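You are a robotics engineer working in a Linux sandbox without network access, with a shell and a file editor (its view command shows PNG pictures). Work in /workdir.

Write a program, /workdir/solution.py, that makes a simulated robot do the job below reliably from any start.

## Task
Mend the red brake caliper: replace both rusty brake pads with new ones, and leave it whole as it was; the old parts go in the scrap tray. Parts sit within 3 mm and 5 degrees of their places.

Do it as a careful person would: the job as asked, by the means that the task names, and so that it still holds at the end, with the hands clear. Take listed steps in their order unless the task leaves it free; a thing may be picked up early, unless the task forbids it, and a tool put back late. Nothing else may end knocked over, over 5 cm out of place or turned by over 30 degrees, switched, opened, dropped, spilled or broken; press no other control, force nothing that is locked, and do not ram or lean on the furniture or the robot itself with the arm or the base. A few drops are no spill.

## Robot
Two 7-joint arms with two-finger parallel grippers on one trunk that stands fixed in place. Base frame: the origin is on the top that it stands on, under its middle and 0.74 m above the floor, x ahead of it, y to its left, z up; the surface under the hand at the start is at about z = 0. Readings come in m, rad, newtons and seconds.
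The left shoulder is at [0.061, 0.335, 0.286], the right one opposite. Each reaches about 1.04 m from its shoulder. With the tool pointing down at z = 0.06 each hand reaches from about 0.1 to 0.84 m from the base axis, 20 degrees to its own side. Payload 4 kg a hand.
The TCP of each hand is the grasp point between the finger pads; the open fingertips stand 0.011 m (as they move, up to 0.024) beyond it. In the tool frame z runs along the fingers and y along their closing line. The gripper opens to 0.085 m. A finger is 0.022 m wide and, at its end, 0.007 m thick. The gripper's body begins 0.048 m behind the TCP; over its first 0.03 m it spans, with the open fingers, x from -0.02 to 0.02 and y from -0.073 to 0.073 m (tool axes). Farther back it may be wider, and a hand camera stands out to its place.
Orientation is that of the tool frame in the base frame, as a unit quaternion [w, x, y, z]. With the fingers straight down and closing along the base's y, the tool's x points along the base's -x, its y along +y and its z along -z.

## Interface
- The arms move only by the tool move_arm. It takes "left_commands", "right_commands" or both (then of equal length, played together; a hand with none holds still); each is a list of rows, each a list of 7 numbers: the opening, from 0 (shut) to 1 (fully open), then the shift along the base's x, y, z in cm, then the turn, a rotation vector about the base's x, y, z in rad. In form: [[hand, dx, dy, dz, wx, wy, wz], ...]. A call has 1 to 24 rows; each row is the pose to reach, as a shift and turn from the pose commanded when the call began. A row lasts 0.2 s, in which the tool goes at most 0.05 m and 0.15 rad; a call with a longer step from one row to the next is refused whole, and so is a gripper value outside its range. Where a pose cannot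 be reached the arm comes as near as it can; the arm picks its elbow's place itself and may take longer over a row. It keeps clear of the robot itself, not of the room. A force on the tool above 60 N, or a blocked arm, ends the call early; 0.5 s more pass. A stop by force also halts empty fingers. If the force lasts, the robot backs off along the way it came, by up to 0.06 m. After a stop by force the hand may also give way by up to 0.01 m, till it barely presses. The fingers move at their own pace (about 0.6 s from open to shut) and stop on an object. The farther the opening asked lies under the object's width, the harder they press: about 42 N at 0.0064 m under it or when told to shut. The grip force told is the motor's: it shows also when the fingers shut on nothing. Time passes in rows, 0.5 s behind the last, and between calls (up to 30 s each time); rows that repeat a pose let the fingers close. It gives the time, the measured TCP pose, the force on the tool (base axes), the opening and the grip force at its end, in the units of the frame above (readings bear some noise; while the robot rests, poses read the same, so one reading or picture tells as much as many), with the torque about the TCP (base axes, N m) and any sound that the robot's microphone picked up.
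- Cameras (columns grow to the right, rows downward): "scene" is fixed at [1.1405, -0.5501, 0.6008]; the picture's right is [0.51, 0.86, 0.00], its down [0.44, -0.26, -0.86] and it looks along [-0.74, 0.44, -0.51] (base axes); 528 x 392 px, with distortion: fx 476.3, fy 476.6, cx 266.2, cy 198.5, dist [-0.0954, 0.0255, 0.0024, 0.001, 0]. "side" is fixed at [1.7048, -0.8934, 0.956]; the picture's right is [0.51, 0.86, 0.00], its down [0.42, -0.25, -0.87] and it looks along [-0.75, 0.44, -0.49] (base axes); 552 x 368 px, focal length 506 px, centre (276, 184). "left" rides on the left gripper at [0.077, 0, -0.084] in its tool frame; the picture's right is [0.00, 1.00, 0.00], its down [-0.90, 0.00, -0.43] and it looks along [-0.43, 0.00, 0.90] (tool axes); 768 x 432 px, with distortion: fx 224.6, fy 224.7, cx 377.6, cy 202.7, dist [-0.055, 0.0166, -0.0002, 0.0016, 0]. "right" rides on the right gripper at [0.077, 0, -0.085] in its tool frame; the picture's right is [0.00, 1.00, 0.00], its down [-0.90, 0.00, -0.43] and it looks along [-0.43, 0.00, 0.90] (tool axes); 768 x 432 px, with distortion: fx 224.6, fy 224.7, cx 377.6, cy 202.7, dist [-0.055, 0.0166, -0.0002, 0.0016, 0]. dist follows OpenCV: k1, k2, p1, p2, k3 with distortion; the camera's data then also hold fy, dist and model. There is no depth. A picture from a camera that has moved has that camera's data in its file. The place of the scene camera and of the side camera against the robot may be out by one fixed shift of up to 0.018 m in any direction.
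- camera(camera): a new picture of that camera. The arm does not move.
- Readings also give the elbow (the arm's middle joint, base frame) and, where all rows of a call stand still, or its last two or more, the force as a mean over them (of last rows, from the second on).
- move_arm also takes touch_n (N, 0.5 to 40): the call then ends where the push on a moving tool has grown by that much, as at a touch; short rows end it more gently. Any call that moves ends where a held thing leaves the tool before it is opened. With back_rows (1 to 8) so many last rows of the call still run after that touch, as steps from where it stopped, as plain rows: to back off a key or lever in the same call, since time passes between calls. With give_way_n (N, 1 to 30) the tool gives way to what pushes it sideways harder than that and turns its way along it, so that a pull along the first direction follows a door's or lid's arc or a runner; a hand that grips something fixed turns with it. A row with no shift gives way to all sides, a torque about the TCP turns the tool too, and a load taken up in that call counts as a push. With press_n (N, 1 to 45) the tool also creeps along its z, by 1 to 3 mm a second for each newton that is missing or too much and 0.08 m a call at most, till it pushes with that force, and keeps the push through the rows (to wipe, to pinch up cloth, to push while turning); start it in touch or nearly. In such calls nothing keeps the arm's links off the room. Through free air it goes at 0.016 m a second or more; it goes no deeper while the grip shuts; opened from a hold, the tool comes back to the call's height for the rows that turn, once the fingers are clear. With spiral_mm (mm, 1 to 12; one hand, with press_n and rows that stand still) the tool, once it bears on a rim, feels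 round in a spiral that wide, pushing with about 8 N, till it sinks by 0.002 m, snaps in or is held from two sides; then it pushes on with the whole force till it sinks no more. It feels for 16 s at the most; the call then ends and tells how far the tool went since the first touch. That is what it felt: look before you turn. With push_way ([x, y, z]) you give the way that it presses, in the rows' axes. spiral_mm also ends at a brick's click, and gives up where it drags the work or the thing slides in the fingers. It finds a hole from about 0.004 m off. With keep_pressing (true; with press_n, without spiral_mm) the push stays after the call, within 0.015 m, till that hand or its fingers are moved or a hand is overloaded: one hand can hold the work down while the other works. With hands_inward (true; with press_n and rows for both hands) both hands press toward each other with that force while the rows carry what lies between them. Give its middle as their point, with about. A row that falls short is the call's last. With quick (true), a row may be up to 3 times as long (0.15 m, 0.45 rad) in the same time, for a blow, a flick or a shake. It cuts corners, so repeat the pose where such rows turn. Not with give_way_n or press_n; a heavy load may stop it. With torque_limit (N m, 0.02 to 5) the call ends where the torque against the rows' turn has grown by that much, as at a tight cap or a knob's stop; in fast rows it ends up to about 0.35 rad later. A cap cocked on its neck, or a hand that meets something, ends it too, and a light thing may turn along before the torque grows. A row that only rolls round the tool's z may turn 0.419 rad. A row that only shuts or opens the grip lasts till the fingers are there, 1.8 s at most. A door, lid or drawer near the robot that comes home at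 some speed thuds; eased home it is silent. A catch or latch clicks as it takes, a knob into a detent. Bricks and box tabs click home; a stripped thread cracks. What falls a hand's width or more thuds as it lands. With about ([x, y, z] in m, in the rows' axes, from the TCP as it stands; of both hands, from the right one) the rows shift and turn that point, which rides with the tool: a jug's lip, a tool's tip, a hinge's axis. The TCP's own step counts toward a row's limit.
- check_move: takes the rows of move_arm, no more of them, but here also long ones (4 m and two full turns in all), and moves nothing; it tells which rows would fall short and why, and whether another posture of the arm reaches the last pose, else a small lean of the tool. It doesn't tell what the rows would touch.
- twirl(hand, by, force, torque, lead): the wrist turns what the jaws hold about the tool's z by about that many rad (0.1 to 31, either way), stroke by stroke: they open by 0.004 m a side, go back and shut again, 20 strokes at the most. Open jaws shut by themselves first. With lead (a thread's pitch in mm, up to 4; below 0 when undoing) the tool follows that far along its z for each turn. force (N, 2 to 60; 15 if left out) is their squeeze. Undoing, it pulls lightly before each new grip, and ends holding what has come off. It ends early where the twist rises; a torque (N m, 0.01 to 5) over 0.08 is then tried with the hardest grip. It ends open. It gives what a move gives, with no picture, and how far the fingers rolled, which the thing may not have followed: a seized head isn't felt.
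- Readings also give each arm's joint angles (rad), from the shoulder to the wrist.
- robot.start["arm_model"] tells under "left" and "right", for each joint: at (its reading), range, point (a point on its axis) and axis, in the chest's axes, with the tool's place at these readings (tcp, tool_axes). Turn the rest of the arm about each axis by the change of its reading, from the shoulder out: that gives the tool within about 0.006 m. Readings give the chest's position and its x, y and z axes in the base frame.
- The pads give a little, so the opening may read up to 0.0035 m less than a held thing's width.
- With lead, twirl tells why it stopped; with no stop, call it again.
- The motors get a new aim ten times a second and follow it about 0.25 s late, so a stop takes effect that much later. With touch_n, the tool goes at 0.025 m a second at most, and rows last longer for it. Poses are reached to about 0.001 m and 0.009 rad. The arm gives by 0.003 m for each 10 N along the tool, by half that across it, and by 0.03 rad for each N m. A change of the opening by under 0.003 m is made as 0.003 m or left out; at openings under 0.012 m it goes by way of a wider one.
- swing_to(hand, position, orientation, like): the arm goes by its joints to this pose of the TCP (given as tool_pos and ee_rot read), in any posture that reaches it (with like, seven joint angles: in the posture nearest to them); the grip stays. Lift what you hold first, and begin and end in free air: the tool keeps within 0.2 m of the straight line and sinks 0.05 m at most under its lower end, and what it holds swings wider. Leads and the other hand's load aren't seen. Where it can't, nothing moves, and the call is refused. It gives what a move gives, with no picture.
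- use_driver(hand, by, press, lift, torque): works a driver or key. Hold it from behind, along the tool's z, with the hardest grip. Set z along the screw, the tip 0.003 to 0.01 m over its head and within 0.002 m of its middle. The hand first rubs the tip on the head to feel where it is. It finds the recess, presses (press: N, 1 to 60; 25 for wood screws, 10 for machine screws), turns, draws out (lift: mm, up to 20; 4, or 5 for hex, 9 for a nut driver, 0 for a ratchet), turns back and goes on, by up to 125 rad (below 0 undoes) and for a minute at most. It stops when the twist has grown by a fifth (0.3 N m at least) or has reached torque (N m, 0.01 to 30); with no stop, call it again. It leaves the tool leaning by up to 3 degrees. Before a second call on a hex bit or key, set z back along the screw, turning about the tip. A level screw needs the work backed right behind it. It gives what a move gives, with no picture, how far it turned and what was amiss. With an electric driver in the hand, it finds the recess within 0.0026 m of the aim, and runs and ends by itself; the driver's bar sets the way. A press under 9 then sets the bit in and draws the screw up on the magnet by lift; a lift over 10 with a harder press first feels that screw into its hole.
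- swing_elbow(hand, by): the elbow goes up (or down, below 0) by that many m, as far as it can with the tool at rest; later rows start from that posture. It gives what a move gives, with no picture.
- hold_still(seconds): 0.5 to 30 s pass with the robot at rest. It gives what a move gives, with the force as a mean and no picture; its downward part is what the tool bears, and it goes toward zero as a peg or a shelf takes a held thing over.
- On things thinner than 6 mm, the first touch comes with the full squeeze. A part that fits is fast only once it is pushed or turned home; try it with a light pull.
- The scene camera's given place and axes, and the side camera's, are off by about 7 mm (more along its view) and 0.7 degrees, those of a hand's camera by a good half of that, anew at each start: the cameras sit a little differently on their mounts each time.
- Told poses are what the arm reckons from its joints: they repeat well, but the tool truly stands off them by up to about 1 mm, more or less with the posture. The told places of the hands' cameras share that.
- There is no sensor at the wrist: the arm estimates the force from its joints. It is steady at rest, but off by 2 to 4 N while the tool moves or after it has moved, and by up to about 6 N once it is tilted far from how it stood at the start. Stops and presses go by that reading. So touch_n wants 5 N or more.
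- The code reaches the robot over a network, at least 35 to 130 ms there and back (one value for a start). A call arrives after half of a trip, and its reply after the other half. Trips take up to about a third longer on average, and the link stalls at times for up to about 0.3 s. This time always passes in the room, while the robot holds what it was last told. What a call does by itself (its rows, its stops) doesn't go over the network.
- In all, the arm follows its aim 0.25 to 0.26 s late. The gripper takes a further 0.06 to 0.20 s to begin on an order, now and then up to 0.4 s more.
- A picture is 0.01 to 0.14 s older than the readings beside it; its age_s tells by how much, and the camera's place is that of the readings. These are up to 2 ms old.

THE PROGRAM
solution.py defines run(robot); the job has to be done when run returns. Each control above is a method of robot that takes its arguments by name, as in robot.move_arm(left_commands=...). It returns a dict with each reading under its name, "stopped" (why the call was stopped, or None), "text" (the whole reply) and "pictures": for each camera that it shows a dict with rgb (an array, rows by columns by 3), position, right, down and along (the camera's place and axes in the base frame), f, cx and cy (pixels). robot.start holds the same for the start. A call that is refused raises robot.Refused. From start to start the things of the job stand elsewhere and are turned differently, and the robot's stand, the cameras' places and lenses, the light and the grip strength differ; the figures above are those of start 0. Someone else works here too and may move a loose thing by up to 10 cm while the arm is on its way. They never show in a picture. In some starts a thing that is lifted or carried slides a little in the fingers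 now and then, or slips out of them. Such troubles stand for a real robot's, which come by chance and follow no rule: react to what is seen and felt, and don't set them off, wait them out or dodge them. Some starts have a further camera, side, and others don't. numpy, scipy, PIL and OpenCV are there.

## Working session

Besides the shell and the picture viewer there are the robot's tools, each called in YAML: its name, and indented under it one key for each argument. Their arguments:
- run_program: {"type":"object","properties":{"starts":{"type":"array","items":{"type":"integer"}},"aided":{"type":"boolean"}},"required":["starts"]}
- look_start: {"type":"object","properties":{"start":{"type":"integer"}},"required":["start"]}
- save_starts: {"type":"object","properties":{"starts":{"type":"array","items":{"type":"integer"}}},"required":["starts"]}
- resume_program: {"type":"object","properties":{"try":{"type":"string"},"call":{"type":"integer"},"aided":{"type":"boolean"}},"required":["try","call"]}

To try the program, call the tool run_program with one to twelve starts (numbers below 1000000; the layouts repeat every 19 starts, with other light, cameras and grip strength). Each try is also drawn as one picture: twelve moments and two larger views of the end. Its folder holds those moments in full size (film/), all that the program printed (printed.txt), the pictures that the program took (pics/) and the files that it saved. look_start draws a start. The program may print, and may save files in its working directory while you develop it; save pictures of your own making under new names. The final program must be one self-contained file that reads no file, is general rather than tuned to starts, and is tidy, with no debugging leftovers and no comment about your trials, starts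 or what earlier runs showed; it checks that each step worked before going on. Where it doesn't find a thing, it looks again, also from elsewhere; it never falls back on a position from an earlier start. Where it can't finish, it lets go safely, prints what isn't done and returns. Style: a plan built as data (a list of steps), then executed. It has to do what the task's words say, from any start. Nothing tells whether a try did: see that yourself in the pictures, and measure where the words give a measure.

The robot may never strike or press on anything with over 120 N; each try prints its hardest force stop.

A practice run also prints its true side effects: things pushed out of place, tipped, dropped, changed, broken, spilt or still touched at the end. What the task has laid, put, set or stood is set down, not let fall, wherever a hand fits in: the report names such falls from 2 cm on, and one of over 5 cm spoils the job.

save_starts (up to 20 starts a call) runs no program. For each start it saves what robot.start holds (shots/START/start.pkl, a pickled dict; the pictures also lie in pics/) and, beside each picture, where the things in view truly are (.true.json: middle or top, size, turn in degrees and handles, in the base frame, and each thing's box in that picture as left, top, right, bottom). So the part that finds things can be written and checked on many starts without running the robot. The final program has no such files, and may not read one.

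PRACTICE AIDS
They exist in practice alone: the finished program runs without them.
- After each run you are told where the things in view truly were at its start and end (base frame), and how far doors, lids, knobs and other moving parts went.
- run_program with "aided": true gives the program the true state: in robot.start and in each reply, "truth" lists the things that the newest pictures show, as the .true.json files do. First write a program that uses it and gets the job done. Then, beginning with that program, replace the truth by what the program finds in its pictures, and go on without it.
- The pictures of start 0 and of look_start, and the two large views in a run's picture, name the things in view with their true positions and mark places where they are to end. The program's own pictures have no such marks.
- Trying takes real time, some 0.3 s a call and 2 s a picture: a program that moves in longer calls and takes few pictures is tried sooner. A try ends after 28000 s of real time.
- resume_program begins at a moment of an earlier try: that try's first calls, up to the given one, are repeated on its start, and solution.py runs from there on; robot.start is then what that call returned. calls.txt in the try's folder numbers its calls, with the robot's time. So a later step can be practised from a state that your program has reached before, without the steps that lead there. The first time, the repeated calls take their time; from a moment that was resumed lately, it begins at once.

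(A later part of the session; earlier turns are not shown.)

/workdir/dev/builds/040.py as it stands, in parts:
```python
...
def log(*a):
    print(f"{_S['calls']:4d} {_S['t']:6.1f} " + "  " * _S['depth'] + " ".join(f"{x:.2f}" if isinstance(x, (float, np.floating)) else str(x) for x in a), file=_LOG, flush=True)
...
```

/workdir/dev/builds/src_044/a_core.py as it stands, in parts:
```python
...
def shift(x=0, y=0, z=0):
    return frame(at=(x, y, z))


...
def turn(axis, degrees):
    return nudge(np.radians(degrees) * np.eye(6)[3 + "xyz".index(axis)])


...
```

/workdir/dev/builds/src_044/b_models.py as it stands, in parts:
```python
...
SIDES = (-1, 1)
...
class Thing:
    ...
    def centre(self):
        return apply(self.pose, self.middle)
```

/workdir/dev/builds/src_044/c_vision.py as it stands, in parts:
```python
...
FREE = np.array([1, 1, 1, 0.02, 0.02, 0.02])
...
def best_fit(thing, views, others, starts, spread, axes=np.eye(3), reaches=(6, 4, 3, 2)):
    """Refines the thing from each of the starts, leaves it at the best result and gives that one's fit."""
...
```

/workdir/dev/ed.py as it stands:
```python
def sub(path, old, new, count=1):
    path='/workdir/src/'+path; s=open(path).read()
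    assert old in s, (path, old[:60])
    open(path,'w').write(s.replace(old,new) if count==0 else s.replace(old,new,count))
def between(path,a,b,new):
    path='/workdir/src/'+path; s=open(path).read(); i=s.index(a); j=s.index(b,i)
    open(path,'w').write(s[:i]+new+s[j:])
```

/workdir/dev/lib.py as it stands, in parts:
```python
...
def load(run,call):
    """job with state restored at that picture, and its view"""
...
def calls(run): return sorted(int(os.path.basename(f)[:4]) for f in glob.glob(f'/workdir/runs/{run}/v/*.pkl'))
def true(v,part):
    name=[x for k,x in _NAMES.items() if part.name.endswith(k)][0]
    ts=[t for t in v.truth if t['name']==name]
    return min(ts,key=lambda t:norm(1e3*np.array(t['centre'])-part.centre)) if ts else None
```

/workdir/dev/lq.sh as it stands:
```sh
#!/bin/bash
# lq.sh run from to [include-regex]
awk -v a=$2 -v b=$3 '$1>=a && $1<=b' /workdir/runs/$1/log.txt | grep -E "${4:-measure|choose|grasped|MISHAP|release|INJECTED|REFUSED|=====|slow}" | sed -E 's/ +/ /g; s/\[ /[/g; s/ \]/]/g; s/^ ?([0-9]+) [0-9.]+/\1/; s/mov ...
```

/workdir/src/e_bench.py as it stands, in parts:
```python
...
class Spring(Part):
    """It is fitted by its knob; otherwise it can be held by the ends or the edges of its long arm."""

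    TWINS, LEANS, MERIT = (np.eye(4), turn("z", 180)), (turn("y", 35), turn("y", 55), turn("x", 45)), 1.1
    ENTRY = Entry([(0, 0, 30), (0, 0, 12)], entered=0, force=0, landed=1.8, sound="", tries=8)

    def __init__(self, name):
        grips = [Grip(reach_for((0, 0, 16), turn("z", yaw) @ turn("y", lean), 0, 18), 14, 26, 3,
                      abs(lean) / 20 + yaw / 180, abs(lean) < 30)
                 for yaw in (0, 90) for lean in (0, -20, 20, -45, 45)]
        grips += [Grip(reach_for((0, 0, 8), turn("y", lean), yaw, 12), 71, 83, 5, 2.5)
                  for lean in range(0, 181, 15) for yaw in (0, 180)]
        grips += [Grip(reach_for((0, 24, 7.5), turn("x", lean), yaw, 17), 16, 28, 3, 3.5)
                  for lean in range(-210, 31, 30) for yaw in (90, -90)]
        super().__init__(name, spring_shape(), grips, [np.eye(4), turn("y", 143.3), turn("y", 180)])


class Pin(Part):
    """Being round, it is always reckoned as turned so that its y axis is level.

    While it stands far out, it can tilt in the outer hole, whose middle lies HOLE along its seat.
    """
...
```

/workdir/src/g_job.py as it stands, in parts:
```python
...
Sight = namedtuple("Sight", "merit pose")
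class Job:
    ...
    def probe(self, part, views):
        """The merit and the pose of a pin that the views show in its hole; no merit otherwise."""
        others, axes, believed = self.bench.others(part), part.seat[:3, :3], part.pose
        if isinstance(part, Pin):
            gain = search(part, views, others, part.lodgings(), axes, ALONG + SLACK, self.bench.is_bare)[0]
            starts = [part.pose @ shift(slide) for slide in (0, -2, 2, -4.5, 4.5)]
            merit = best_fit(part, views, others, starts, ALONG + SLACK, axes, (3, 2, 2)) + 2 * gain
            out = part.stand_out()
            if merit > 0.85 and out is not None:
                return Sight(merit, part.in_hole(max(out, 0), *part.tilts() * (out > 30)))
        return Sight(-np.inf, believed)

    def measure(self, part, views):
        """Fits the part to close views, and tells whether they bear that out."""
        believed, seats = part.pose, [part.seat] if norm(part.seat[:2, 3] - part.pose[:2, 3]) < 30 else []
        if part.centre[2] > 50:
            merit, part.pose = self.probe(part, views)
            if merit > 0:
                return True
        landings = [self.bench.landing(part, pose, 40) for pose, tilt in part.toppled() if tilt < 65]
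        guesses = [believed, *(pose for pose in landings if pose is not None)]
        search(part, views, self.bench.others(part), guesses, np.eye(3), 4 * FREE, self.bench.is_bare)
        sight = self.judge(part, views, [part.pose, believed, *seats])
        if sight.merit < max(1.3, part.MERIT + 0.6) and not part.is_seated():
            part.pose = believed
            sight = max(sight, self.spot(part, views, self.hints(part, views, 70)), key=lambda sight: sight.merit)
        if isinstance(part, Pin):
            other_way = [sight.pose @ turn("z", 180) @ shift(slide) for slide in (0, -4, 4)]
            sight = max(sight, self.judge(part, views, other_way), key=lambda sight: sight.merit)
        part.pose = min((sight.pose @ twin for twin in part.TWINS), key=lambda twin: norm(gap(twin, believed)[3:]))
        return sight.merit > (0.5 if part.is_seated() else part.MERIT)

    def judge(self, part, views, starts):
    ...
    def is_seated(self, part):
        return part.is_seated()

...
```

View /tmp/z.png

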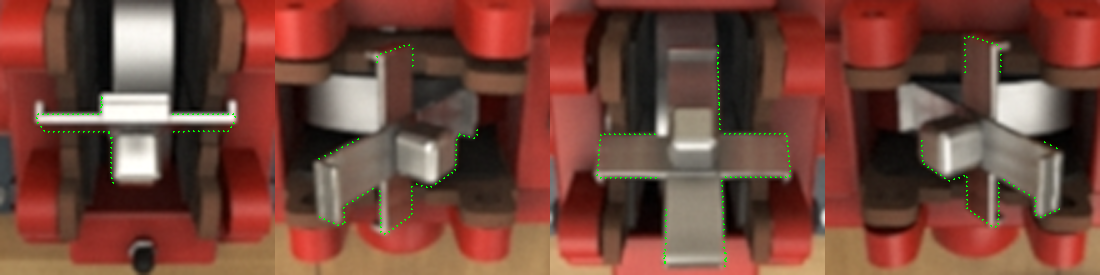

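```bash
cd /workdir && python3 - <<'E'
exec(open('/workdir/dev/ed.py').read())
sub('e_bench.py',', turn("x", 45)), 1.1','), 1.1')
sub('e_bench.py','''[np.eye(4), turn("y", 143.3), turn("y", 180)])
''','''[np.eye(4), turn("y", 143.3), turn("y", 180)])

    def lodgings(self):
        """The poses that the spring can have on the pads when it has tipped about its short arm."""
        return [self.seat @ shift(0, y, 10) @ turn("x", side * tip) @ shift(z=-5.5)
                for y in (-4, 0, 4) for side in SIDES for tip in (38, 54)]
''')
sub('g_job.py','''        """The merit and the pose of a pin that the views show in its hole; no merit otherwise."""
        others, axes, believed = self.bench.others(part), part.seat[:3, :3], part.pose
''','''        """The merit and the pose of a pin that the views show in its hole, or of a tipped spring; else no merit."""
        others, axes, believed = self.bench.others(part), part.seat[:3, :3], part.pose
        if isinstance(part, Spring):
            fit = best_fit(part, views, others, part.lodgings(), 2 * FREE)
            if fit > 0.6 and part.pose[2, 2] < 0.85:
                return Sight(2 * fit, part.pose)
''')
E
cat > dev/e49.py <<'E'
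import os; os.environ['OMP_NUM_THREADS']=os.environ['OPENBLAS_NUM_THREADS']='1'
exec(open('/workdir/dev/lib.py').read())
import re
for r in [r for a in sys.argv[1:] for r in sorted(glob.glob(f'/workdir/runs/{a}*'))]:
    run=os.path.basename(r); last=0; out=[]
    for l in open(r+'/log.txt'):
        if ' find ' in l: last=int(l.split()[0])
        if 'search spring' in l and int(l.split()[0])>last:
            c=int(l.split()[0]); cs=[x for x in calls(run) if last<x<=c]; last=c
            if len(cs)<2: continue
            vs=[load(run,x)[1] for x in cs]; job=load(run,cs[0])[0]; p=job.parts['spring']; t=true(vs[0],p)
            if len(cs)==2 and p.centre[2]<50: continue
            f=best_fit(p,vs,job.bench.others(p),p.lodgings(),2*FREE); out.append('%.2f%s'%(f,'*' if t and t['centre'][2]>0.08 and t['tilt']>20 else ''))
    print(run[9:],*out,flush=True)
E
python3 dev/e49.py 044 > /tmp/a.txt 2>&1 & python3 dev/e49.py 040 > /tmp/b.txt 2>&1; wait; cat /tmp/a.txt /tmp/b.txt; ONLY=723 python3 dev/e47.py pin 040_start211
```

```text
302 0.55 0.52
303 0.54 0.71* 0.80* 0.72* 0.69* 0.61* 0.92* 0.00* 0.00* 0.83* 0.33* 1.00* 0.98* 0.79* 0.71* 0.91* 0.75* 0.00* 0.73*
305 0.48 0.58
307 0.66 0.37 0.63
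308 0.59 0.53
309 0.60 0.54
310 0.48 0.60 0.70 0.54
311 0.63 0.39 0.67
312 0.55 0.00 0.62
314 0.63 0.57
201 0.62 0.56
203 0.63 0.57
206 0.53 0.00 0.57
207 0.61 0.60 0.21 0.24 0.32 0.58
209 0.57 0.23 0.00 0.00 0.64
211 0.54 0.55
212 0.45 0.53
213 0.63 0.55 0.64
215 0.49 0.55
216 0.61 0.64 0.56
224 0.66 0.53
229 0.49 0.00 0.54
211 723 2 True err 1.4 same 0.37 1.78 0.86 0.45 1.62
```

```bash
cd /workdir && cat > dev/nudge.py <<'E'
import pickle,glob,sys,os,numpy as np
for d in [d for a in sys.argv[1:] for d in sorted(glob.glob(f'/workdir/runs/{a}*'))]:
    last={}
    for f in sorted(glob.glob(d+'/v/*.pkl')):
        for t in pickle.load(open(f,'rb'))['truth']:
            if t['name'] in ('scrap tray','leaflet'):
                c=1e3*np.array(t['centre'])
                if t['name'] in last and np.linalg.norm(c-last[t['name']][0])>1.5: print(os.path.basename(d),t['name'],last[t['name']][1],f[-8:-4],(c-last[t['name']][0]).round(1))
                last[t['name']]=c,f[-8:-4]
E
python3 dev/nudge.py 044
```

```text
044_start305 leaflet 0801 0900 [-2. -3.  0.]
044_start307 scrap tray 0352 0370 [ 2. -1.  0.]
044_start307 leaflet 0352 0370 [ 1. 14.  0.]
044_start307 scrap tray 0378 0390 [ 9. -2.  0.]
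044_start307 leaflet 0378 0390 [ 2. 10.  0.]
044_start307 scrap tray 0435 0449 [ 2. -2.  0.]
044_start311 scrap tray 0454 0464 [-7. -1.  0.]
044_start312 leaflet 0905 0917 [ 7. -8.  0.]
044_start314 scrap tray 0379 0388 [0. 2. 0.]
```

```bash
cd /workdir && python3 - <<'E'
exec(open('/workdir/dev/ed.py').read())
between('g_job.py','''        """The merit and the pose of a pin that the views show in its hole, or''','        if isinstance(part, Pin):\n            gain = search','''        """The merit and the pose of a pin that the views show in its hole; no merit otherwise."""
        others, axes, believed = self.bench.others(part), part.seat[:3, :3], part.pose
''')
sub('g_job.py','''        return sight.merit > (0.5 if part.is_seated() else part.MERIT)
''','''        return sight.merit > (0.5 if part.is_seated() else part.MERIT) or self.measure_tipped(part, views)

    def measure_tipped(self, part, views):
        """Fits a spring that lies tipped on the pads. It mirrors the caliper then, so only its outline tells."""
        others = self.bench.others(part)
        return isinstance(part, Spring) and best_fit(part, views, others, part.lodgings(), 2 * FREE) > 0.65
''')
E
ONLY=239 python3 dev/e47.py spring 044_start303; python3 dev/mock2.py "044_start303:spring:3:233,235,237,239" | grep -v none | cut -c1-170 | head; W=150 dev/lq.sh 044_start307 335 392 'measure|choose grip|!|MISHAP|release|grasped|INJ' | head -20; echo;  W=150 dev/lq.sh 044_start312 895 917 'measure|choose grip|!|MISHAP|release|grasped|INJ' | head -8; echo; W=150 dev/lq.sh 044_start311 440 464 'measure|choose grip|!|MISHAP|release|grasped|INJ' | head -8
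```

```text
303 239 4 True err 1.5 same 0.17 -0.34 0.61 0.57 0.55
## 044_start303:spring:3:233,235,237,239 True [526.8 131.8  97.6] err [-1.2  0.8 -0.4] ypr [-179.6    0.   -53.6]
lift the spring off
   grip [ -0.  -15.1  30.5] w 14 c 2.8 z [-0.   0.2 -1. ] goal [280. 100.   0.] z [-0.7  0.2 -0.7] strain 0.0 0.6s
cpu 2 195 spring 517.0 123.0
337 ! [320 -60 34] [0.1 -1.2 0.8] touch 6
339 ! [320 -60 33] [0. -1.6 0.9] touch 6
339 release spring [320 -60 11] ypr [14 0.3 -0.1] [0. -1.6 0.9]
345 measure spring True [321 -59 11] ypr [14 -0. -0.] err [1.1 0.3 -0.6] ty 15 tilt 0
350 measure old pad True [492 -135 72] ypr [179 0. 0.] seat [0. 0. 0.] err [0.3 -0.1 0.5] ty 180 tilt 0
352 choose grip [4. 0. 57] [0. 0. -10] w 8 cost 0.00 goal [724 -102 6.] tool z [2.4 6.7 -7.1]
362 grasped old pad [491 -135 96] w 7.90
364 INJECTED DROP old pad [525 -113 186]
366 MISHAP in go the old pad slipped out of the fingers
376 measure old pad True [589 -31 10] ypr [-11 -90 0.] err [0.3 1. 2.] ty -11 tilt 82
378 choose grip [33 -32 35] [-9.4 2.6 2.3] w 0 cost 2.36 goal [716 17 6.] tool z [-1.7 3. -9.4]
381 ! [579 -61 38] [-0.3 -0.4 0.9] touch 6
383 ! [579 -61 38] [-0.4 0.4 0.1] touch 6

905 measure clip True [370 -137 3.1] ypr [96 90 0.] err [1.6 -3.6 -13] ty 133 tilt 128
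905 choose grip [-28 7.8 12] [9.4 -2.8 -2.] w 0 cost 1.42 goal [335 -77 3.1] tool z [3. -1.7 -9.4]
909 ! [361 -124 32] [0.4 -1. 0.5] touch 6
911 ! [362 -125 31] [1.3 -0.3 0.2] touch 6

450 grasped old pad [665 -269 17] w 75
456 ! [808 -170 44] [3.7 3. 1.2] touch 6
458 ! [808 -169 44] [2.6 0.8 3.1] touch 6
458 release old pad [817 -170 38] ypr [-2.1 45 0.1] [2.6 0.8 3.1]
```

```bash
cd /workdir && n=$(grep "===== snap" runs/044_start311/log.txt | awk '{print $1}'); W=140 dev/lq.sh 044_start311 $((n-6)) 1400 'measure|heard|felt|MISHAP|release|INJ|=====' | tail -32; python3 - <<'E'
import pickle,glob,numpy as np
last=None
for f in sorted(glob.glob('/workdir/runs/044_start311/v/*.pkl'))[-40:]:
    s=[t['centre'] for t in pickle.load(open(f,'rb'))['truth'] if t['name']=='pad pin']
    if s!=last and len(s)==2: print(f[-8:-4],s); last=s
E
```

```text
1079 measure pin True [472 -108 95] ypr [0.1 0. 0.] seat [1.4 0. 0.] err [-1.9 -0. -0.1] ty 91 tilt 90
1079 ===== snap the clip on cpu 238 pics 175
1084 measure clip True [639 -262 2.9] ypr [-161 90 0.] err [-0.7 0.4 -0.1] ty -161 tilt 90
1099 INJECTED DROP clip [615 -271 67]
1101 MISHAP in take the clip slipped out of the fingers
1113 measure clip True [643 -253 3.] ypr [-161 90 0.] err [-0.9 0.3 0.] ty -161 tilt 90
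1134 felt clip [0.5 -1.4 4.9] 8
1147 felt clip [0. -0.6 -2.] 8
1183 felt clip [-1. -0. -2.6] 8
1192 MISHAP in fit the clip does not go in
1201 release clip [640 -259 3.] ypr [-112 89 52] [0.7 0.6 0.5]
1213 measure clip True [632 -262 3.] ypr [-165 90 0.] err [-1.1 -0.3 -0.] ty -166 tilt 90
1237 felt clip [-0.4 -1. 4.9] 8
1247 felt clip [0.5 -0.1 -0.9] 8
1258 felt clip [0.8 -0. -1.3] 8
1267 felt clip [0.5 -0.2 -1.2] 8
1280 felt clip [-0.5 -0.3 -1.5] 8
1296 felt clip [-0.3 2.7 2.] 8
1308 MISHAP in fit the clip does not go in
1317 release clip [640 -259 13] ypr [42 89 -152] [2. 2.1 0.7]
1329 measure clip True [642 -258 3.1] ypr [-164 90 0.] err [-1. 0.2 0.1] ty -164 tilt 90
1351 ! [409 -135 131] [2.3 1.1 0.7] touch 8 heard: snap
1353 felt clip [0.2 0.4 1.] 8
1354 release clip [428 -135 107] ypr [0.3 0.3 0.3] seat [0.2 0.4 1.] [0.6 2.1 1.]
1364 measure clip True [427 -135 106] ypr [0.1 0. 0.] seat [0. 0. 0.] err [-1.1 -0.6 -1.] ty 0.0 tilt 0
0978 [[0.471, -0.162, 0.096], [0.547, -0.108, 0.092]]
0999 [[0.471, -0.162, 0.096], [0.536, -0.108, 0.094]]
1026 [[0.471, -0.162, 0.096], [0.508, -0.108, 0.096]]
1050 [[0.471, -0.162, 0.096], [0.495, -0.108, 0.096]]
1073 [[0.471, -0.162, 0.096], [0.474, -0.108, 0.096]]
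1323 [[0.472, -0.162, 0.096], [0.474, -0.108, 0.096]]
```

```bash
cd /workdir && wc -l src/*.py && cat src/g_job.py
```

```text
   82 src/a_core.py
  183 src/b_models.py
  269 src/c_vision.py
  141 src/d_arm.py
  368 src/e_bench.py
  269 src/f_worker.py
  544 src/g_job.py
 1856 total


# ------------------------------------------------------------------------------------------ job

LENS_PLAY = 4, 4, 8, 0.008, 0.008, 0.008

# How well the pictures bear out a pose.
Sight = namedtuple("Sight", "merit pose")


class Job:
    """What is known of the bench, and the steps of the repair."""

    def __init__(self, robot):
        self.robot, self.worker = robot, None
        self.hands = [Hand(robot, side) for side in ("left", "right")]
        self.caliper, self.rack = Thing("caliper", caliper_shape()), Thing("rack", rack_shape())
        self.tray = Thing("scrap tray", tray_shape())
        self.parts = {part.name: part for part in (
            Clip("clip"), Spring("spring"), Pin("first pin"), Pin("second pin"), Pad("first old pad", "rust", 8),
            Pad("second old pad", "rust", 8), Pad("first new pad", "blue", 15), Pad("second new pad", "blue", 15))}
        body = Thing("robot", body_shape([hand.shoulder for hand in self.hands]), np.eye(4))
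        self.bench = Bench(body, [self.caliper, self.rack, self.tray, *self.parts.values()])

    # Finding the furniture

    def survey(self):
        """Finds the caliper, the rack and the tray, and learns how the hand camera sits on its mount."""
        for hand in self.hands:
            hand.move(raised(hand.aim, max(0, 420 - hand.aim[2, 3])))
        views = next(filter(None, map(self.overview, self.sightings())), None)
        if not views:
            raise GiveUp("the caliper was not found")
        self.bench.learn(views)
        self.find_stand(self.tray, views)
        self.find_rack(views)
        self.bench.learn(views)
        close = self.worker.look(apply(self.caliper.pose, (0, 0, 70)), 165, 4, self.caliper)
        clip, merits = self.parts["clip"], []
        for _ in range(2):
            self.caliper.pose = self.caliper.pose @ turn("z", 180)
            self.fill_seats()
            merits.append(search(clip, close, self.bench.others(clip), [clip.seat], np.eye(3), FLAT)[1])
        self.caliper.pose = self.caliper.pose @ turn("z", 180 * (merits[0] > merits[1]))
        self.fill_seats()
        if self.calibrate(views + close, (6, 4, 3, 2, 2)) < 0.45:
            raise GiveUp("the caliper does not look as expected")
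        self.fill_seats()
        self.bench.learn(views + close)

    def sightings(self):
        """Places where the caliper may stand, from one camera after the other."""
        for name in ("scene", *self.robot.start["pictures"]):
            view = View(self.robot.camera(camera=name)["pictures"][name])
            view.tones -= view.wood()
            for pose in self.bench.patches(self.caliper, np.nan_to_num(self.bench.paint(view, "red", 60), nan=1), 2):
                if min(norm(pose[:2, 3] - hand.shoulder[:2]) for hand in self.hands) < 700:
                    yield pose

    def overview(self, guess):
        """Looks at a place from high up with the nearer arm; gives the views if the caliper is there."""
        hand, idle = sorted(self.hands, key=lambda hand: norm(guess[:2, 3] - hand.shoulder[:2]))
        self.worker = Worker(hand, self.bench)
        idle.swing(shift(400, idle.shoulder[1], 420) @ turn("z", 180) @ DOWN)
        hand.swing(shift(400, hand.shoulder[1], 380) @ turn("z", 180) @ DOWN)
        views = self.worker.look(guess[:3, 3] + (0, 0, 40), 430, 3)
        guesses = around(guess, range(-60, 61, 20), range(0, 180, 15))
        if views:
            search(self.caliper, views, [], guesses, np.eye(3), 8 * FLAT)
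            turned = [Thing("caliper", self.caliper.solids, self.caliper.pose @ turn("z", yaw)) for yaw in (0, 90)]
            fits = [refine(thing, list(map(copy, views)), [], thing.pose, 8 * FLAT, LENS_PLAY, (8, 6, 4, 3))[0]
                    for thing in turned]
            self.caliper.pose = self.caliper.pose @ turn("z", 90 * np.argmax(fits))
            if self.calibrate(views, (8, 6, 4, 3)) > 0.5:
                return views
        self.caliper.pose = None

    def calibrate(self, views, reaches):
        """Fits the caliper and the camera's seat on its mount to the views, and tells how well that went."""
        caliper = self.caliper
        fit, move = refine(caliper, views, self.bench.others(caliper), caliper.pose, 8 * FLAT, LENS_PLAY, reaches)
        self.worker.lens = self.worker.lens @ move
        return fit

    def fill_seats(self):
        seats = {"clip": shift(-41, 0, 106), "spring": shift(z=84), "first pin": shift(2, -PIN_Y, PIN_Z),
                 "second pin": shift(2, PIN_Y, PIN_Z)}
        for name, yaw in (("first", 180), ("second", 0)):
            seats[name + " old pad"] = seats[name + " new pad"] = turn("z", yaw) @ shift(-26, 0, 40)
        for name, part in self.parts.items():
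            part.seat = self.caliper.pose @ seats[name]
            part.pose = part.pose if "new" in name else part.seat

    def find_stand(self, thing, views, colour="steel", merit=0.14):
        """Finds the rack or the tray as a gap in the wood with its telling colour; else looks from other places."""
        mark = Thing(thing.name, [solid for solid in thing.solids if solid.colour == colour])
        for offset in (-300, 0), (300, 0), (0, -200), (0, 200), None:
            thing.pose, others, sights = None, self.bench.others(thing), []
            for patch in self.bench.patches(thing, ~(self.bench.wood | self.bench.footprints(others))):
                gain, _ = search(thing, views, others, around(patch, [0], range(0, 360, 30)), np.eye(3), 8 * FLAT)
                fit = best_fit(thing, views, others, scatter(thing.pose), 5 * FLAT)
                _, match = search(mark, views, [thing, *others], [thing.pose], np.eye(3), 0 * FLAT)
                sights.append(Sight(gain * fit * match, thing.pose))
            best = max(sights, key=lambda sight: sight.merit)
            thing.pose = best.pose if best.merit > merit else None
            if thing.pose is not None:
                return
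            if offset:
                views = views + self.worker.look(apply(self.caliper.pose, (*offset, 0)), 420, 1)
                self.bench.learn(views)
        raise GiveUp(f"the {thing.name} was not found")

    def find_rack(self, views):
        """Finds the rack with the new pads in it; the nearer pad is the first."""
        pads = [solid.moved(slot) for slot in RACK_SLOTS for solid in pad_shape("blue", 15)]
        loaded = Thing("rack", rack_shape() + pads)
        self.find_stand(loaded, views, "blue", 0.05)
        self.rack.pose = loaded.pose
        slots = sorted(loaded.pose @ RACK_SLOTS, key=lambda slot: norm(slot[:3, 3] - self.worker.hand.shoulder))
        self.parts["first new pad"].pose, self.parts["second new pad"].pose = slots

    def track_tray(self, views):
        """Follows the tray if it has been moved, and tells whether it has stayed in its place."""
        tray, before, contents = self.tray, self.tray.pose, self.in_tray()
        for attempt in range(4):
            if attempt:
                views = self.worker.look(apply(before, tray.middle), 260 + 50 * attempt, 2, tray)
                guesses = around(before, range(-140, 141, 20), range(-75, 76, 15))
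                others = self.bench.others(tray, *contents)
                search(tray, views, others, guesses, np.eye(3), 8 * FLAT, self.bench.is_bare)
            if self.refit_tray(views):
                break
        else:
            self.find_stand(tray, views)
        stayed = norm(apply(before, tray.corners) - apply(tray.pose, tray.corners), axis=1).max() < 10
        for part in () if stayed else contents:
            part.pose = tray.pose @ inv(before) @ part.pose
        return stayed

    def refit_tray(self, views):
        """Fits the tray to the views if they show it about where it is believed to be, and tells whether they do."""
        tray, before = self.tray, self.tray.pose
        seen = best_fit(tray, views, self.bench.others(tray), scatter(before), 4 * FLAT) > 0.45
        tray.pose = tray.pose if seen else before
        return seen

    def in_tray(self):
        return [part for part in self.parts.values() if part is not self.worker.held and self.is_scrapped(part)]

    # Finding the parts

    def find(self, part, sides):
        """Looks from so many sides where the part should be, then around there, then all over the bench."""
        expected, under, look = part.pose, part.centre * (1, 1, 0), self.worker.look
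        if self.measure(part, look(part.centre, 170, sides, part)):
            return
        elsewhere = [(thing.centre, 400, 2000) for thing in (self.caliper, self.rack, self.tray)]
        for place, distance, within in (under, 280, 170), (under, 420, 2000), *elsewhere:
            part.pose, views = expected, look(place, distance, 3, part)
            self.bench.learn(views)
            hints = self.hints(part, views, within)
            for _ in range(3):
                merit, part.pose = self.spot(part, views, hints)
                if merit == -np.inf:
                    break
                hints = hints[norm(hints[:, :2] - part.centre[:2], axis=1) > part.radius]
                if self.measure(part, look(part.centre, 170, 4, part)):
                    return
        raise GiveUp(f"the {part.name} was not found")

    def hints(self, part, views, within):
        """Places around the part where the views show its colour, and nothing else accounts for that."""
        self.refit_tray(views)
        others = self.bench.others(part)
        evidence = (Evidence(view, part, others, part.centre[None], within, self.bench.is_bare) for view in views)
        hints = np.vstack([np.zeros((0, 6)), *(e.hints(60) for e in evidence)])
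        hints = hints[np.unique(np.rint(hints[:, :3] / 8), axis=0, return_index=True)[1]]
        return hints[norm(hints[:, :2] - part.centre[:2], axis=1) < within + part.radius]

    def spot(self, part, views, hints):
        """The merit and the pose in which the part, lying in some way at one of the hints, best explains the views."""
        others, is_bare, sights = self.bench.others(part), self.bench.is_bare, [self.probe(part, views)]
        for lie in part.lies if len(hints) else ():
            places = hints[:, :3] + hints[:, 3:] * (1, 1, 0) * apply(lie, part.middle)[2]
            guesses = [shift(*place) @ turn("z", yaw) @ lie for place in places for yaw in range(0, 360, 20)]
            search(part, views, others, guesses, np.eye(3), FREE * (8, 8, 8, 10, 10, 10), is_bare)
            if search(part, views, others, part.doubles(), np.eye(3), FREE * (4, 4, 4, 6, 6, 6), is_bare)[0] > 0.08:
                sights.append(self.judge(part, views, [part.pose]))
        return max(sights, key=lambda sight: sight.merit)

    def probe(self, part, views):
        """The merit and the pose of a pin that the views show in its hole; no merit otherwise."""
        others, axes, believed = self.bench.others(part), part.seat[:3, :3], part.pose
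        if isinstance(part, Pin):
            gain = search(part, views, others, part.lodgings(), axes, ALONG + SLACK, self.bench.is_bare)[0]
            starts = [part.pose @ shift(slide) for slide in (0, -2, 2, -4.5, 4.5)]
            merit = best_fit(part, views, others, starts, ALONG + SLACK, axes, (3, 2, 2)) + 2 * gain
            out = part.stand_out()
            if merit > 0.85 and out is not None:
                return Sight(merit, part.in_hole(max(out, 0), *part.tilts() * (out > 30)))
        return Sight(-np.inf, believed)

    def measure(self, part, views):
        """Fits the part to close views, and tells whether they bear that out."""
        believed, seats = part.pose, [part.seat] if norm(part.seat[:2, 3] - part.pose[:2, 3]) < 30 else []
        if part.centre[2] > 50:
            merit, part.pose = self.probe(part, views)
            if merit > 0:
                return True
        landings = [self.bench.landing(part, pose, 40) for pose, tilt in part.toppled() if tilt < 65]
        guesses = [believed, *(pose for pose in landings if pose is not None)]
        search(part, views, self.bench.others(part), guesses, np.eye(3), 4 * FREE, self.bench.is_bare)
        sight = self.judge(part, views, [part.pose, believed, *seats])
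        if sight.merit < max(1.3, part.MERIT + 0.6) and not part.is_seated():
            part.pose = believed
            sight = max(sight, self.spot(part, views, self.hints(part, views, 70)), key=lambda sight: sight.merit)
        if isinstance(part, Pin):
            other_way = [sight.pose @ turn("z", 180) @ shift(slide) for slide in (0, -4, 4)]
            sight = max(sight, self.judge(part, views, other_way), key=lambda sight: sight.merit)
        part.pose = min((sight.pose @ twin for twin in part.TWINS), key=lambda twin: norm(gap(twin, believed)[3:]))
        return sight.merit > (0.5 if part.is_seated() else part.MERIT) or self.measure_tipped(part, views)

    def measure_tipped(self, part, views):
        """Fits a spring that lies tipped on the pads. It mirrors the caliper then, so only its outline tells."""
        others = self.bench.others(part)
        return isinstance(part, Spring) and best_fit(part, views, others, part.lodgings(), 2 * FREE) > 0.65

    def judge(self, part, views, starts):
        """Fits the part freely, then to its seat or onto what it lies on if it is near."""
        others, is_bare = self.bench.others(part), self.bench.is_bare
        fit = best_fit(part, views, others, starts, 2 * FREE)
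        free, (level, tilt) = part.pose, part.toppled()[0]
        landing = self.bench.landing(part, level, 6)
        if part.is_seated() or part.is_at(raised(part.seat, -4), 3, 8):  # Nothing can lie deeper than its seat.
            part.pose = part.seat
        elif tilt < 15 and landing is not None:
            search(part, views, others, [landing], np.eye(3), 2 * FLAT, is_bare)
            resting = best_fit(part, views, others, [part.pose], 2 * FLAT, reaches=(3, 2, 2)) + 0.15
            fit, part.pose = (resting, part.pose) if resting > fit else (fit, free)
        sinking = apply(raised(part.pose, -np.arange(40)), part.hull)
        room = self.bench.clearance(sinking, others, hilly=False).min(1)
        adrift = max(-sinking[0, :, 2].min(), -room[0] - 5, np.argmax(np.r_[room, 0] < 0.5), 4) - 4
        gain = search(part, views, others, [part.pose], np.eye(3), 0 * FREE, is_bare)[0]
        return Sight(fit + 2 * gain - adrift / 6, part.pose)

    def is_out(self, part):
        """Whether the part lies low, beside the caliper."""
        points = apply(inv(self.caliper.pose) @ part.pose, part.hull)
        return points[:, 2].min() < 8 and np.abs(points[:, :2]).max(1).min() > 70

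    def is_scrapped(self, part):
        points = apply(inv(self.tray.pose) @ part.pose, part.hull)
        return np.all(np.abs(points[:, :2]) < (87, 67)) and points[:, 2].min() < 15
< truncated lines 263-272 >
...eld:
            return
        if not part.is_seated():
            worker.hand.opening = Hand.WIDE
            worker.go(hover(part.pose @ grip.pose))
            views, others = [worker.picture()], self.bench.others(part)
            search(part, views, others, [planned], np.eye(3), 6 * FLAT, self.bench.is_bare)
            if best_fit(part, views, others, [planned, part.pose], 3 * FLAT) < 0.35 or not part.is_at(planned, 6, 8):
                raise Mishap(f"the {part.name} is not where it was")
            part.pose = planned
        worker.grasp(part, grip)
        worker.lift()

    def put_aside(self, part):
        """Sets the part on a free bit of the bench, as near as can be to lying ready to be fitted."""
        worker, ready = self.worker, part.rests[0]
        grips = [worker.grip] if worker.held else list(worker.reachable(part, part.pose, part.grips))
        fitting = [grip._replace(cost=choice.cost) for grip, sitting in part.bench_grips([ready], 75)
                   if grip.exact and (choice := worker.pair(part, [sitting], *part.targets()))]
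        righting = [grip for grip, _ in part.bench_grips([ready, *part.leans], 50)]
        stages = (fitting, ready), *itertools.product((righting, part.grips[:60]), part.lies)

        def is_handy(goal):
            """Whether the part can be seen there and taken again, even if it comes to lie a little off."""
            jogs = [shift(*goal[:3, 3] + (x, y, 0)) @ turn("z", x * y / 9) @ frame(goal[:3, :3])
                    for x in both(6) for y in both(6)]
            offers = (worker.reachable(part, jog, wanted) for jog in jogs)
            takes = (worker.pair(part, offer, *part.targets()) if wanted is fitting else any(offer) for offer in offers)
            return all(takes) and len(Worker(worker.hand, self.bench).viewpoints(goal[:3, 3], 170, 2, part)) == 2

        if not worker.held:
            part.been.append(part.centre)
        for wanted, rest in stages if grips else ():
            goals, costs = self.bench.spots(part, rest, self.caliper.centre, worker.hand.shoulder)
            if not wanted or not len(goals):
                continue
            costs += np.min([grip.cost + worker.hand.strain(goals @ grip.pose) for grip in wanted], 0)
            choice = worker.pair(part, grips, goals[:, None], costs + part.visits(goals[:, :3, 3]), True, is_handy)
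            if choice:
                self.take(part, choice.grip)
                worker.go(hover(choice.goal @ worker.grip.pose))
                return worker.set_down(choice.goal)
        self.drag(part)

    def drag(self, part):
        """Puts the shut fingers on a loose part that they cannot get around, and draws it toward where they can."""
        worker, hand = self.worker, self.worker.hand
        steps = np.vstack([ring((0, 0), length, 24) for length in (35, 70, 110, 160, 220)])
        ways = np.array([[shift(*step * share) @ part.pose for share in np.linspace(1, 0, 7)] for step in steps])
        room = self.bench.clearance(apply(raised(ways, 3), part.hull), self.bench.others(part), far=3).min(-1)
        ends = apply(ways[:, 0], part.middle[None])[:, 0]
        brink = np.maximum(70 - self.bench.distance(self.bench.free)[self.bench.cells(ends)], 0)
        drawbacks = part.visits(ends) + brink / 10
        grips = [grip for grip, _ in (*part.bench_grips([part.pose], 18), *part.bench_grips(part.rests[:1], 50))]
        havens = [k for k in np.flatnonzero((room[:, 0] > 2) & (drawbacks == 0))
                  if any(worker.reachable(part, ways[k, 0], grips[:60]))]
        stretch = np.abs(norm(ends[:, :2] - hand.shoulder[:2], axis=1) - 450)
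        remaining = norm(steps[:, None] - steps[havens], axis=2).min(1) if havens else stretch
        costs = drawbacks + remaining / 15 + norm(steps, axis=1) / 50 + room[:, -1] - room.min(1)
        choice = not worker.held and part.centre[2] < 45 and worker.choose(part, part.touches(), ways, costs)
        if not choice or part.visits(part.centre[None]) > 6:
            self.bench.slope(part.centre)
        worker.expect(choice, f"there is no way to move the {part.name}")
        hand.opening, start = 0, part.pose @ choice.grip.pose
        worker.go(hover(start))
        worker.feel(raised(start, 20), raised(start, -8), force=6, pace=3)
        hand.move(choice.goal @ inv(part.pose) @ hand.aim, pace=5, press_n=8, push_way=[0, 0, -1])
        part.pose = choice.goal
        part.been.append(part.centre)
        worker.expect(hand.move(hover(hand.pose), pace=10))

    def scrap(self, pad):
        """Leans the pad into a clear part of the tray and lets it slide off the fingers."""
        worker, goals, costs = self.worker, [], []
        if not worker.held:
            self.track_tray(worker.look(self.tray.centre, 230, 1, self.tray))
        for x, y, yaw, side in itertools.product(range(-40, 41, 10), (-12, 0, 12), range(0, 360, 30), SIDES):
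            flat = shift(x, y, 4) @ turn("z", yaw) @ pad.rests[1 + (side < 0)]
            margin = (np.array([81, 61]) - np.abs(apply(flat, pad.corners)[:, :2])).min()
            place = apply(self.tray.pose, (x, y, 5))
            crowding = sum(max(0, 80 - norm(place - other.centre)) for other in self.in_tray())
            for lean in (0, 45, 55) if margin > 4 else ():
                goals.append([self.tray.pose @ raised(flat, 2) @ turn("y", -side * lean)])
                costs.append(max(0, 12 - margin) / 5 + crowding / 10 + (40 - abs(x)) / 20 + (lean > 45))
        choice = worker.choose(pad, pad.grips, goals, costs, True)
        if not choice:
            return self.put_aside(pad)
        self.take(pad, choice.grip)
        worker.go(hover(choice.goal @ worker.grip.pose))
        if self.track_tray([worker.picture()]):
            worker.set_down(choice.goal)

    def fetch(self, part):
        """Takes the part so that it can be fitted and gives the goal; else sets it down for a new grip."""
        worker, grips = self.worker, [grip for grip in part.grips if grip.exact]
        choice = (not worker.held or worker.grip.exact) and worker.choose(part, grips, *part.targets())
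        if not choice:
            return self.put_aside(part)
        self.take(part, choice.grip)
        return choice.goal

    def fit(self, part):
        """Lowers a pad, the spring or the clip into its seat, shifting it a little when it catches."""
        worker, hand, entry = self.worker, self.worker.hand, part.ENTRY
        goal = self.fetch(part)
        if goal is None:
            return

        def tool(offset):
            return shift(*part.seat[:3, :3] @ (np.array(offset) + (*trim, 0))) @ goal @ worker.grip.pose

        def height():
            return (hand.pose @ inv(worker.grip.pose))[2, 3] - goal[2, 3]

        for attempt, trim in enumerate(itertools.islice(part.trims, entry.tries)):
            worker.feel(tool(entry.way[0]), force=20) if attempt else worker.go(tool(entry.way[0]))
            hand.settle(tool(entry.way[0]))
            if not worker.feel(*map(tool, entry.way[1:]), pace=3):
                continue
            hand.settle(tool(entry.way[-1]))
            hand.heard = ""
            worker.feel(tool((*entry.way[-1][:2], -5)), force=8, pace=2.5)
            if entry.force and height() < entry.entered and "snap" not in hand.heard:
                worker.feel(tool((*entry.way[-1][:2], -14)), force=entry.force, pace=2)
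            if entry.sound in hand.heard and height() < entry.landed:
                worker.expect(hand.move(raised(hand.pose, 0.5)))
                return worker.release()
        worker.grip = worker.grip._replace(exact=False)
        raise Mishap(f"the {part.name} does not go in")

    def work(self, pin, end):
        """Grips a pin that is in its hole, straightens it, and twists it along till it stands out by so much."""
        worker, out = self.worker, pin.stand_out()
        head, neck = (51 - np.clip(min(out, end), 0, 4), 11, 7, 17), (23.5, 6, 12, 11)
        for station, width, lead, swing in (neck, head) if end > 90 else (head, neck):
            choice = worker.choose(pin, pin.grips_at(station, width), [pin.stroke(out, end, swing)])
            if choice:
                worker.grasp(pin, choice.grip)
                worker.expect(worker.hand.move(choice.goal @ inv(pin.pose) @ worker.hand.aim, pace=4))
                return worker.twist(pin.seat, end - out, lead, swing)
        raise Mishap(f"the {pin.name} is out of reach")

    def draw(self, pin):
        """Twists the pin out, first by its head, then with the fingers behind the head."""
        worker, out = self.worker, pin.stand_out()
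        if out is not None and out < 28:
            self.work(pin, 34)
            return worker.release()
        if out is not None:
            self.work(pin, 98)
            if pin.stand_out() is not None:
                return worker.release()
            pin.unroll(-worker.hand.pose[:3, 2])
            worker.grip = worker.grip._replace(pose=inv(pin.pose) @ worker.hand.pose, rise=7, exact=False)
            worker.lift()
        self.put_aside(pin)

    def insert(self, pin):
        """Starts the pin in its hole or pushes it on; if it is askew or pushing did not do, twists it on."""
        worker, out = self.worker, pin.stand_out()
        if out is None:
            return self.start(pin)
        if out > pin.pushed_from - 3 or norm(pin.tilts()) > 4:
            pin.pushed_from = np.inf
            self.work(pin, max(out - 30, 0) - 0.5)
            return worker.release()
        pin.pushed_from, pin.pose = out, pin.in_hole(out)
        knuckles = [grip._replace(pose=grip.pose @ shift(y=2), opening=0) for grip in pin.grips_at(68, 0, depth=15)]
        choice = worker.choose(pin, knuckles, [pin.stroke(out, -7, 0)])
        worker.expect(choice, f"the {pin.name} is out of reach")
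        worker.hand.opening = 0
        worker.go(hover(pin.pose @ choice.grip.pose))
        worker.approach(pin.pose @ choice.grip.pose)
        worker.shove(pin.seat, out + 5)
        pin.pose = pin.seat
        worker.expect(worker.hand.move(hover(worker.hand.aim), pace=10))

    def start(self, pin):
        """Feels the tip into the hole, and twists the pin in till the hole bears it."""
        worker, hand = self.worker, self.worker.hand
        goal = self.fetch(pin)
        if goal is None:
            return
        worker.go(raised(goal, 10) @ worker.grip.pose)
        for z, y in itertools.islice(pin.trims, 6):
            before = shift(*pin.seat[:3, :3] @ (0, y, z)) @ goal
            worker.feel(before @ worker.grip.pose, force=25)
            hand.settle(before @ worker.grip.pose)
            worker.feel(before @ shift(-20) @ worker.grip.pose, force=7, pace=2)
            if (inv(pin.seat) @ pin.pose)[0, 3] < 86.7:
                worker.twist(pin.pose, 48 - (inv(pin.seat) @ pin.pose)[0, 3], 7, 14)
                slides = [pin.pose @ shift(slide) for slide in range(0, 41, 2)]
                search(pin, [worker.picture()], self.bench.others(pin), slides, pin.pose[:3, :3], SLACK)
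                if (inv(pin.seat) @ pin.pose)[0, 3] < 80:
                    pin.pushed_from = np.inf
                    return worker.release()
                break
        worker.feel(goal @ worker.grip.pose, force=40)
        worker.grip = worker.grip._replace(exact=False)
        raise Mishap(f"the {pin.name} does not go in")

    # Running the plan

    def perform(self, step):
        """Looks and acts in turn till the part is seen to be where the step wants it."""
        part, worker, trouble = self.parts[step.part], self.worker, None
        worker.hand.troubles.clear()
        for _ in range(36):
            try:
                if worker.hand.is_wound():
                    worker.unwind()
                if not worker.held:
                    self.find(part, 4 if trouble else 2)
                    if step.is_done(self, part):
                        return
                step.act(self, part)
            except Mishap as mishap:
                trouble = mishap
                self.recover()
        raise GiveUp(trouble or f"the {part.name} did not stay in place")

    def recover(self):
        """Gets the hand clear after a mishap. It keeps a load that it still has, unless that is stuck."""
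        worker, hand = self.worker, self.worker.hand
        part, up = worker.held, raised(hand.aim, np.clip(180 - hand.aim[2, 3], 0, 70))
        stuck = isinstance(part, Pin) and part.stand_out() is not None
        if part and (stuck or not worker.is_holding() or not hand.move(up, pace=8, touch_n=25)):
            hand.jaws(worker.grip.opening)
            worker.held, landing = None, self.bench.landing(part, part.pose, part.centre[2])
            part.pose = part.pose if stuck or landing is None else landing
        if not hand.move(up, pace=8, touch_n=15) and not hand.stopped:
            hand.swing(worker.home())

    def withdraw(self):
        """Sets down whatever is still held, if need be right where it is, and takes the hand away."""
        worker, hand = self.worker, self.worker.hand
        for _ in range(3):
            try:
                if worker.held:
                    self.put_aside(worker.held)
                hand.opening = Hand.WIDE
                return worker.go(worker.home())
            except (Mishap, self.robot.Refused):
                self.recover()
        if worker.held:
            start = hand.aim
            hand.move(raised(start, -start[2, 3]), touch_n=8)
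            hand.jaws(worker.grip.opening)
            hand.move(start, pace=10)


Step = namedtuple("Step", "words part act is_done")

PLAN = [
    Step("pull the clip off", "clip", Job.put_aside, Job.is_out),
    Step("draw the first pin", "first pin", Job.draw, Job.is_out),
    Step("draw the second pin", "second pin", Job.draw, Job.is_out),
    Step("lift the spring off", "spring", Job.put_aside, Job.is_out),
    Step("scrap the first old pad", "first old pad", Job.scrap, Job.is_scrapped),
    Step("scrap the second old pad", "second old pad", Job.scrap, Job.is_scrapped),
    Step("fit the first new pad", "first new pad", Job.fit, Job.is_seated),
    Step("fit the second new pad", "second new pad", Job.fit, Job.is_seated),
    Step("put the spring back", "spring", Job.fit, Job.is_seated),
    Step("push the first pin home", "first pin", Job.insert, Job.is_seated),
    Step("push the second pin home", "second pin", Job.insert, Job.is_seated),
    Step("snap the clip on", "clip", Job.fit, Job.is_seated),
]


def run(robot):
    job, remaining = Job(robot), list(PLAN)
    try:
        job.survey()
        while remaining:
            job.perform(remaining[0])
            remaining.pop(0)
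        print("Both pads are replaced and the caliper is whole again.")
    except (GiveUp, Mishap, robot.Refused) as reason:
        print(f"Stopped, because {reason}. Not done: {'; '.join(step.words for step in remaining)}.")
    finally:
        if job.worker:
            job.withdraw()
```

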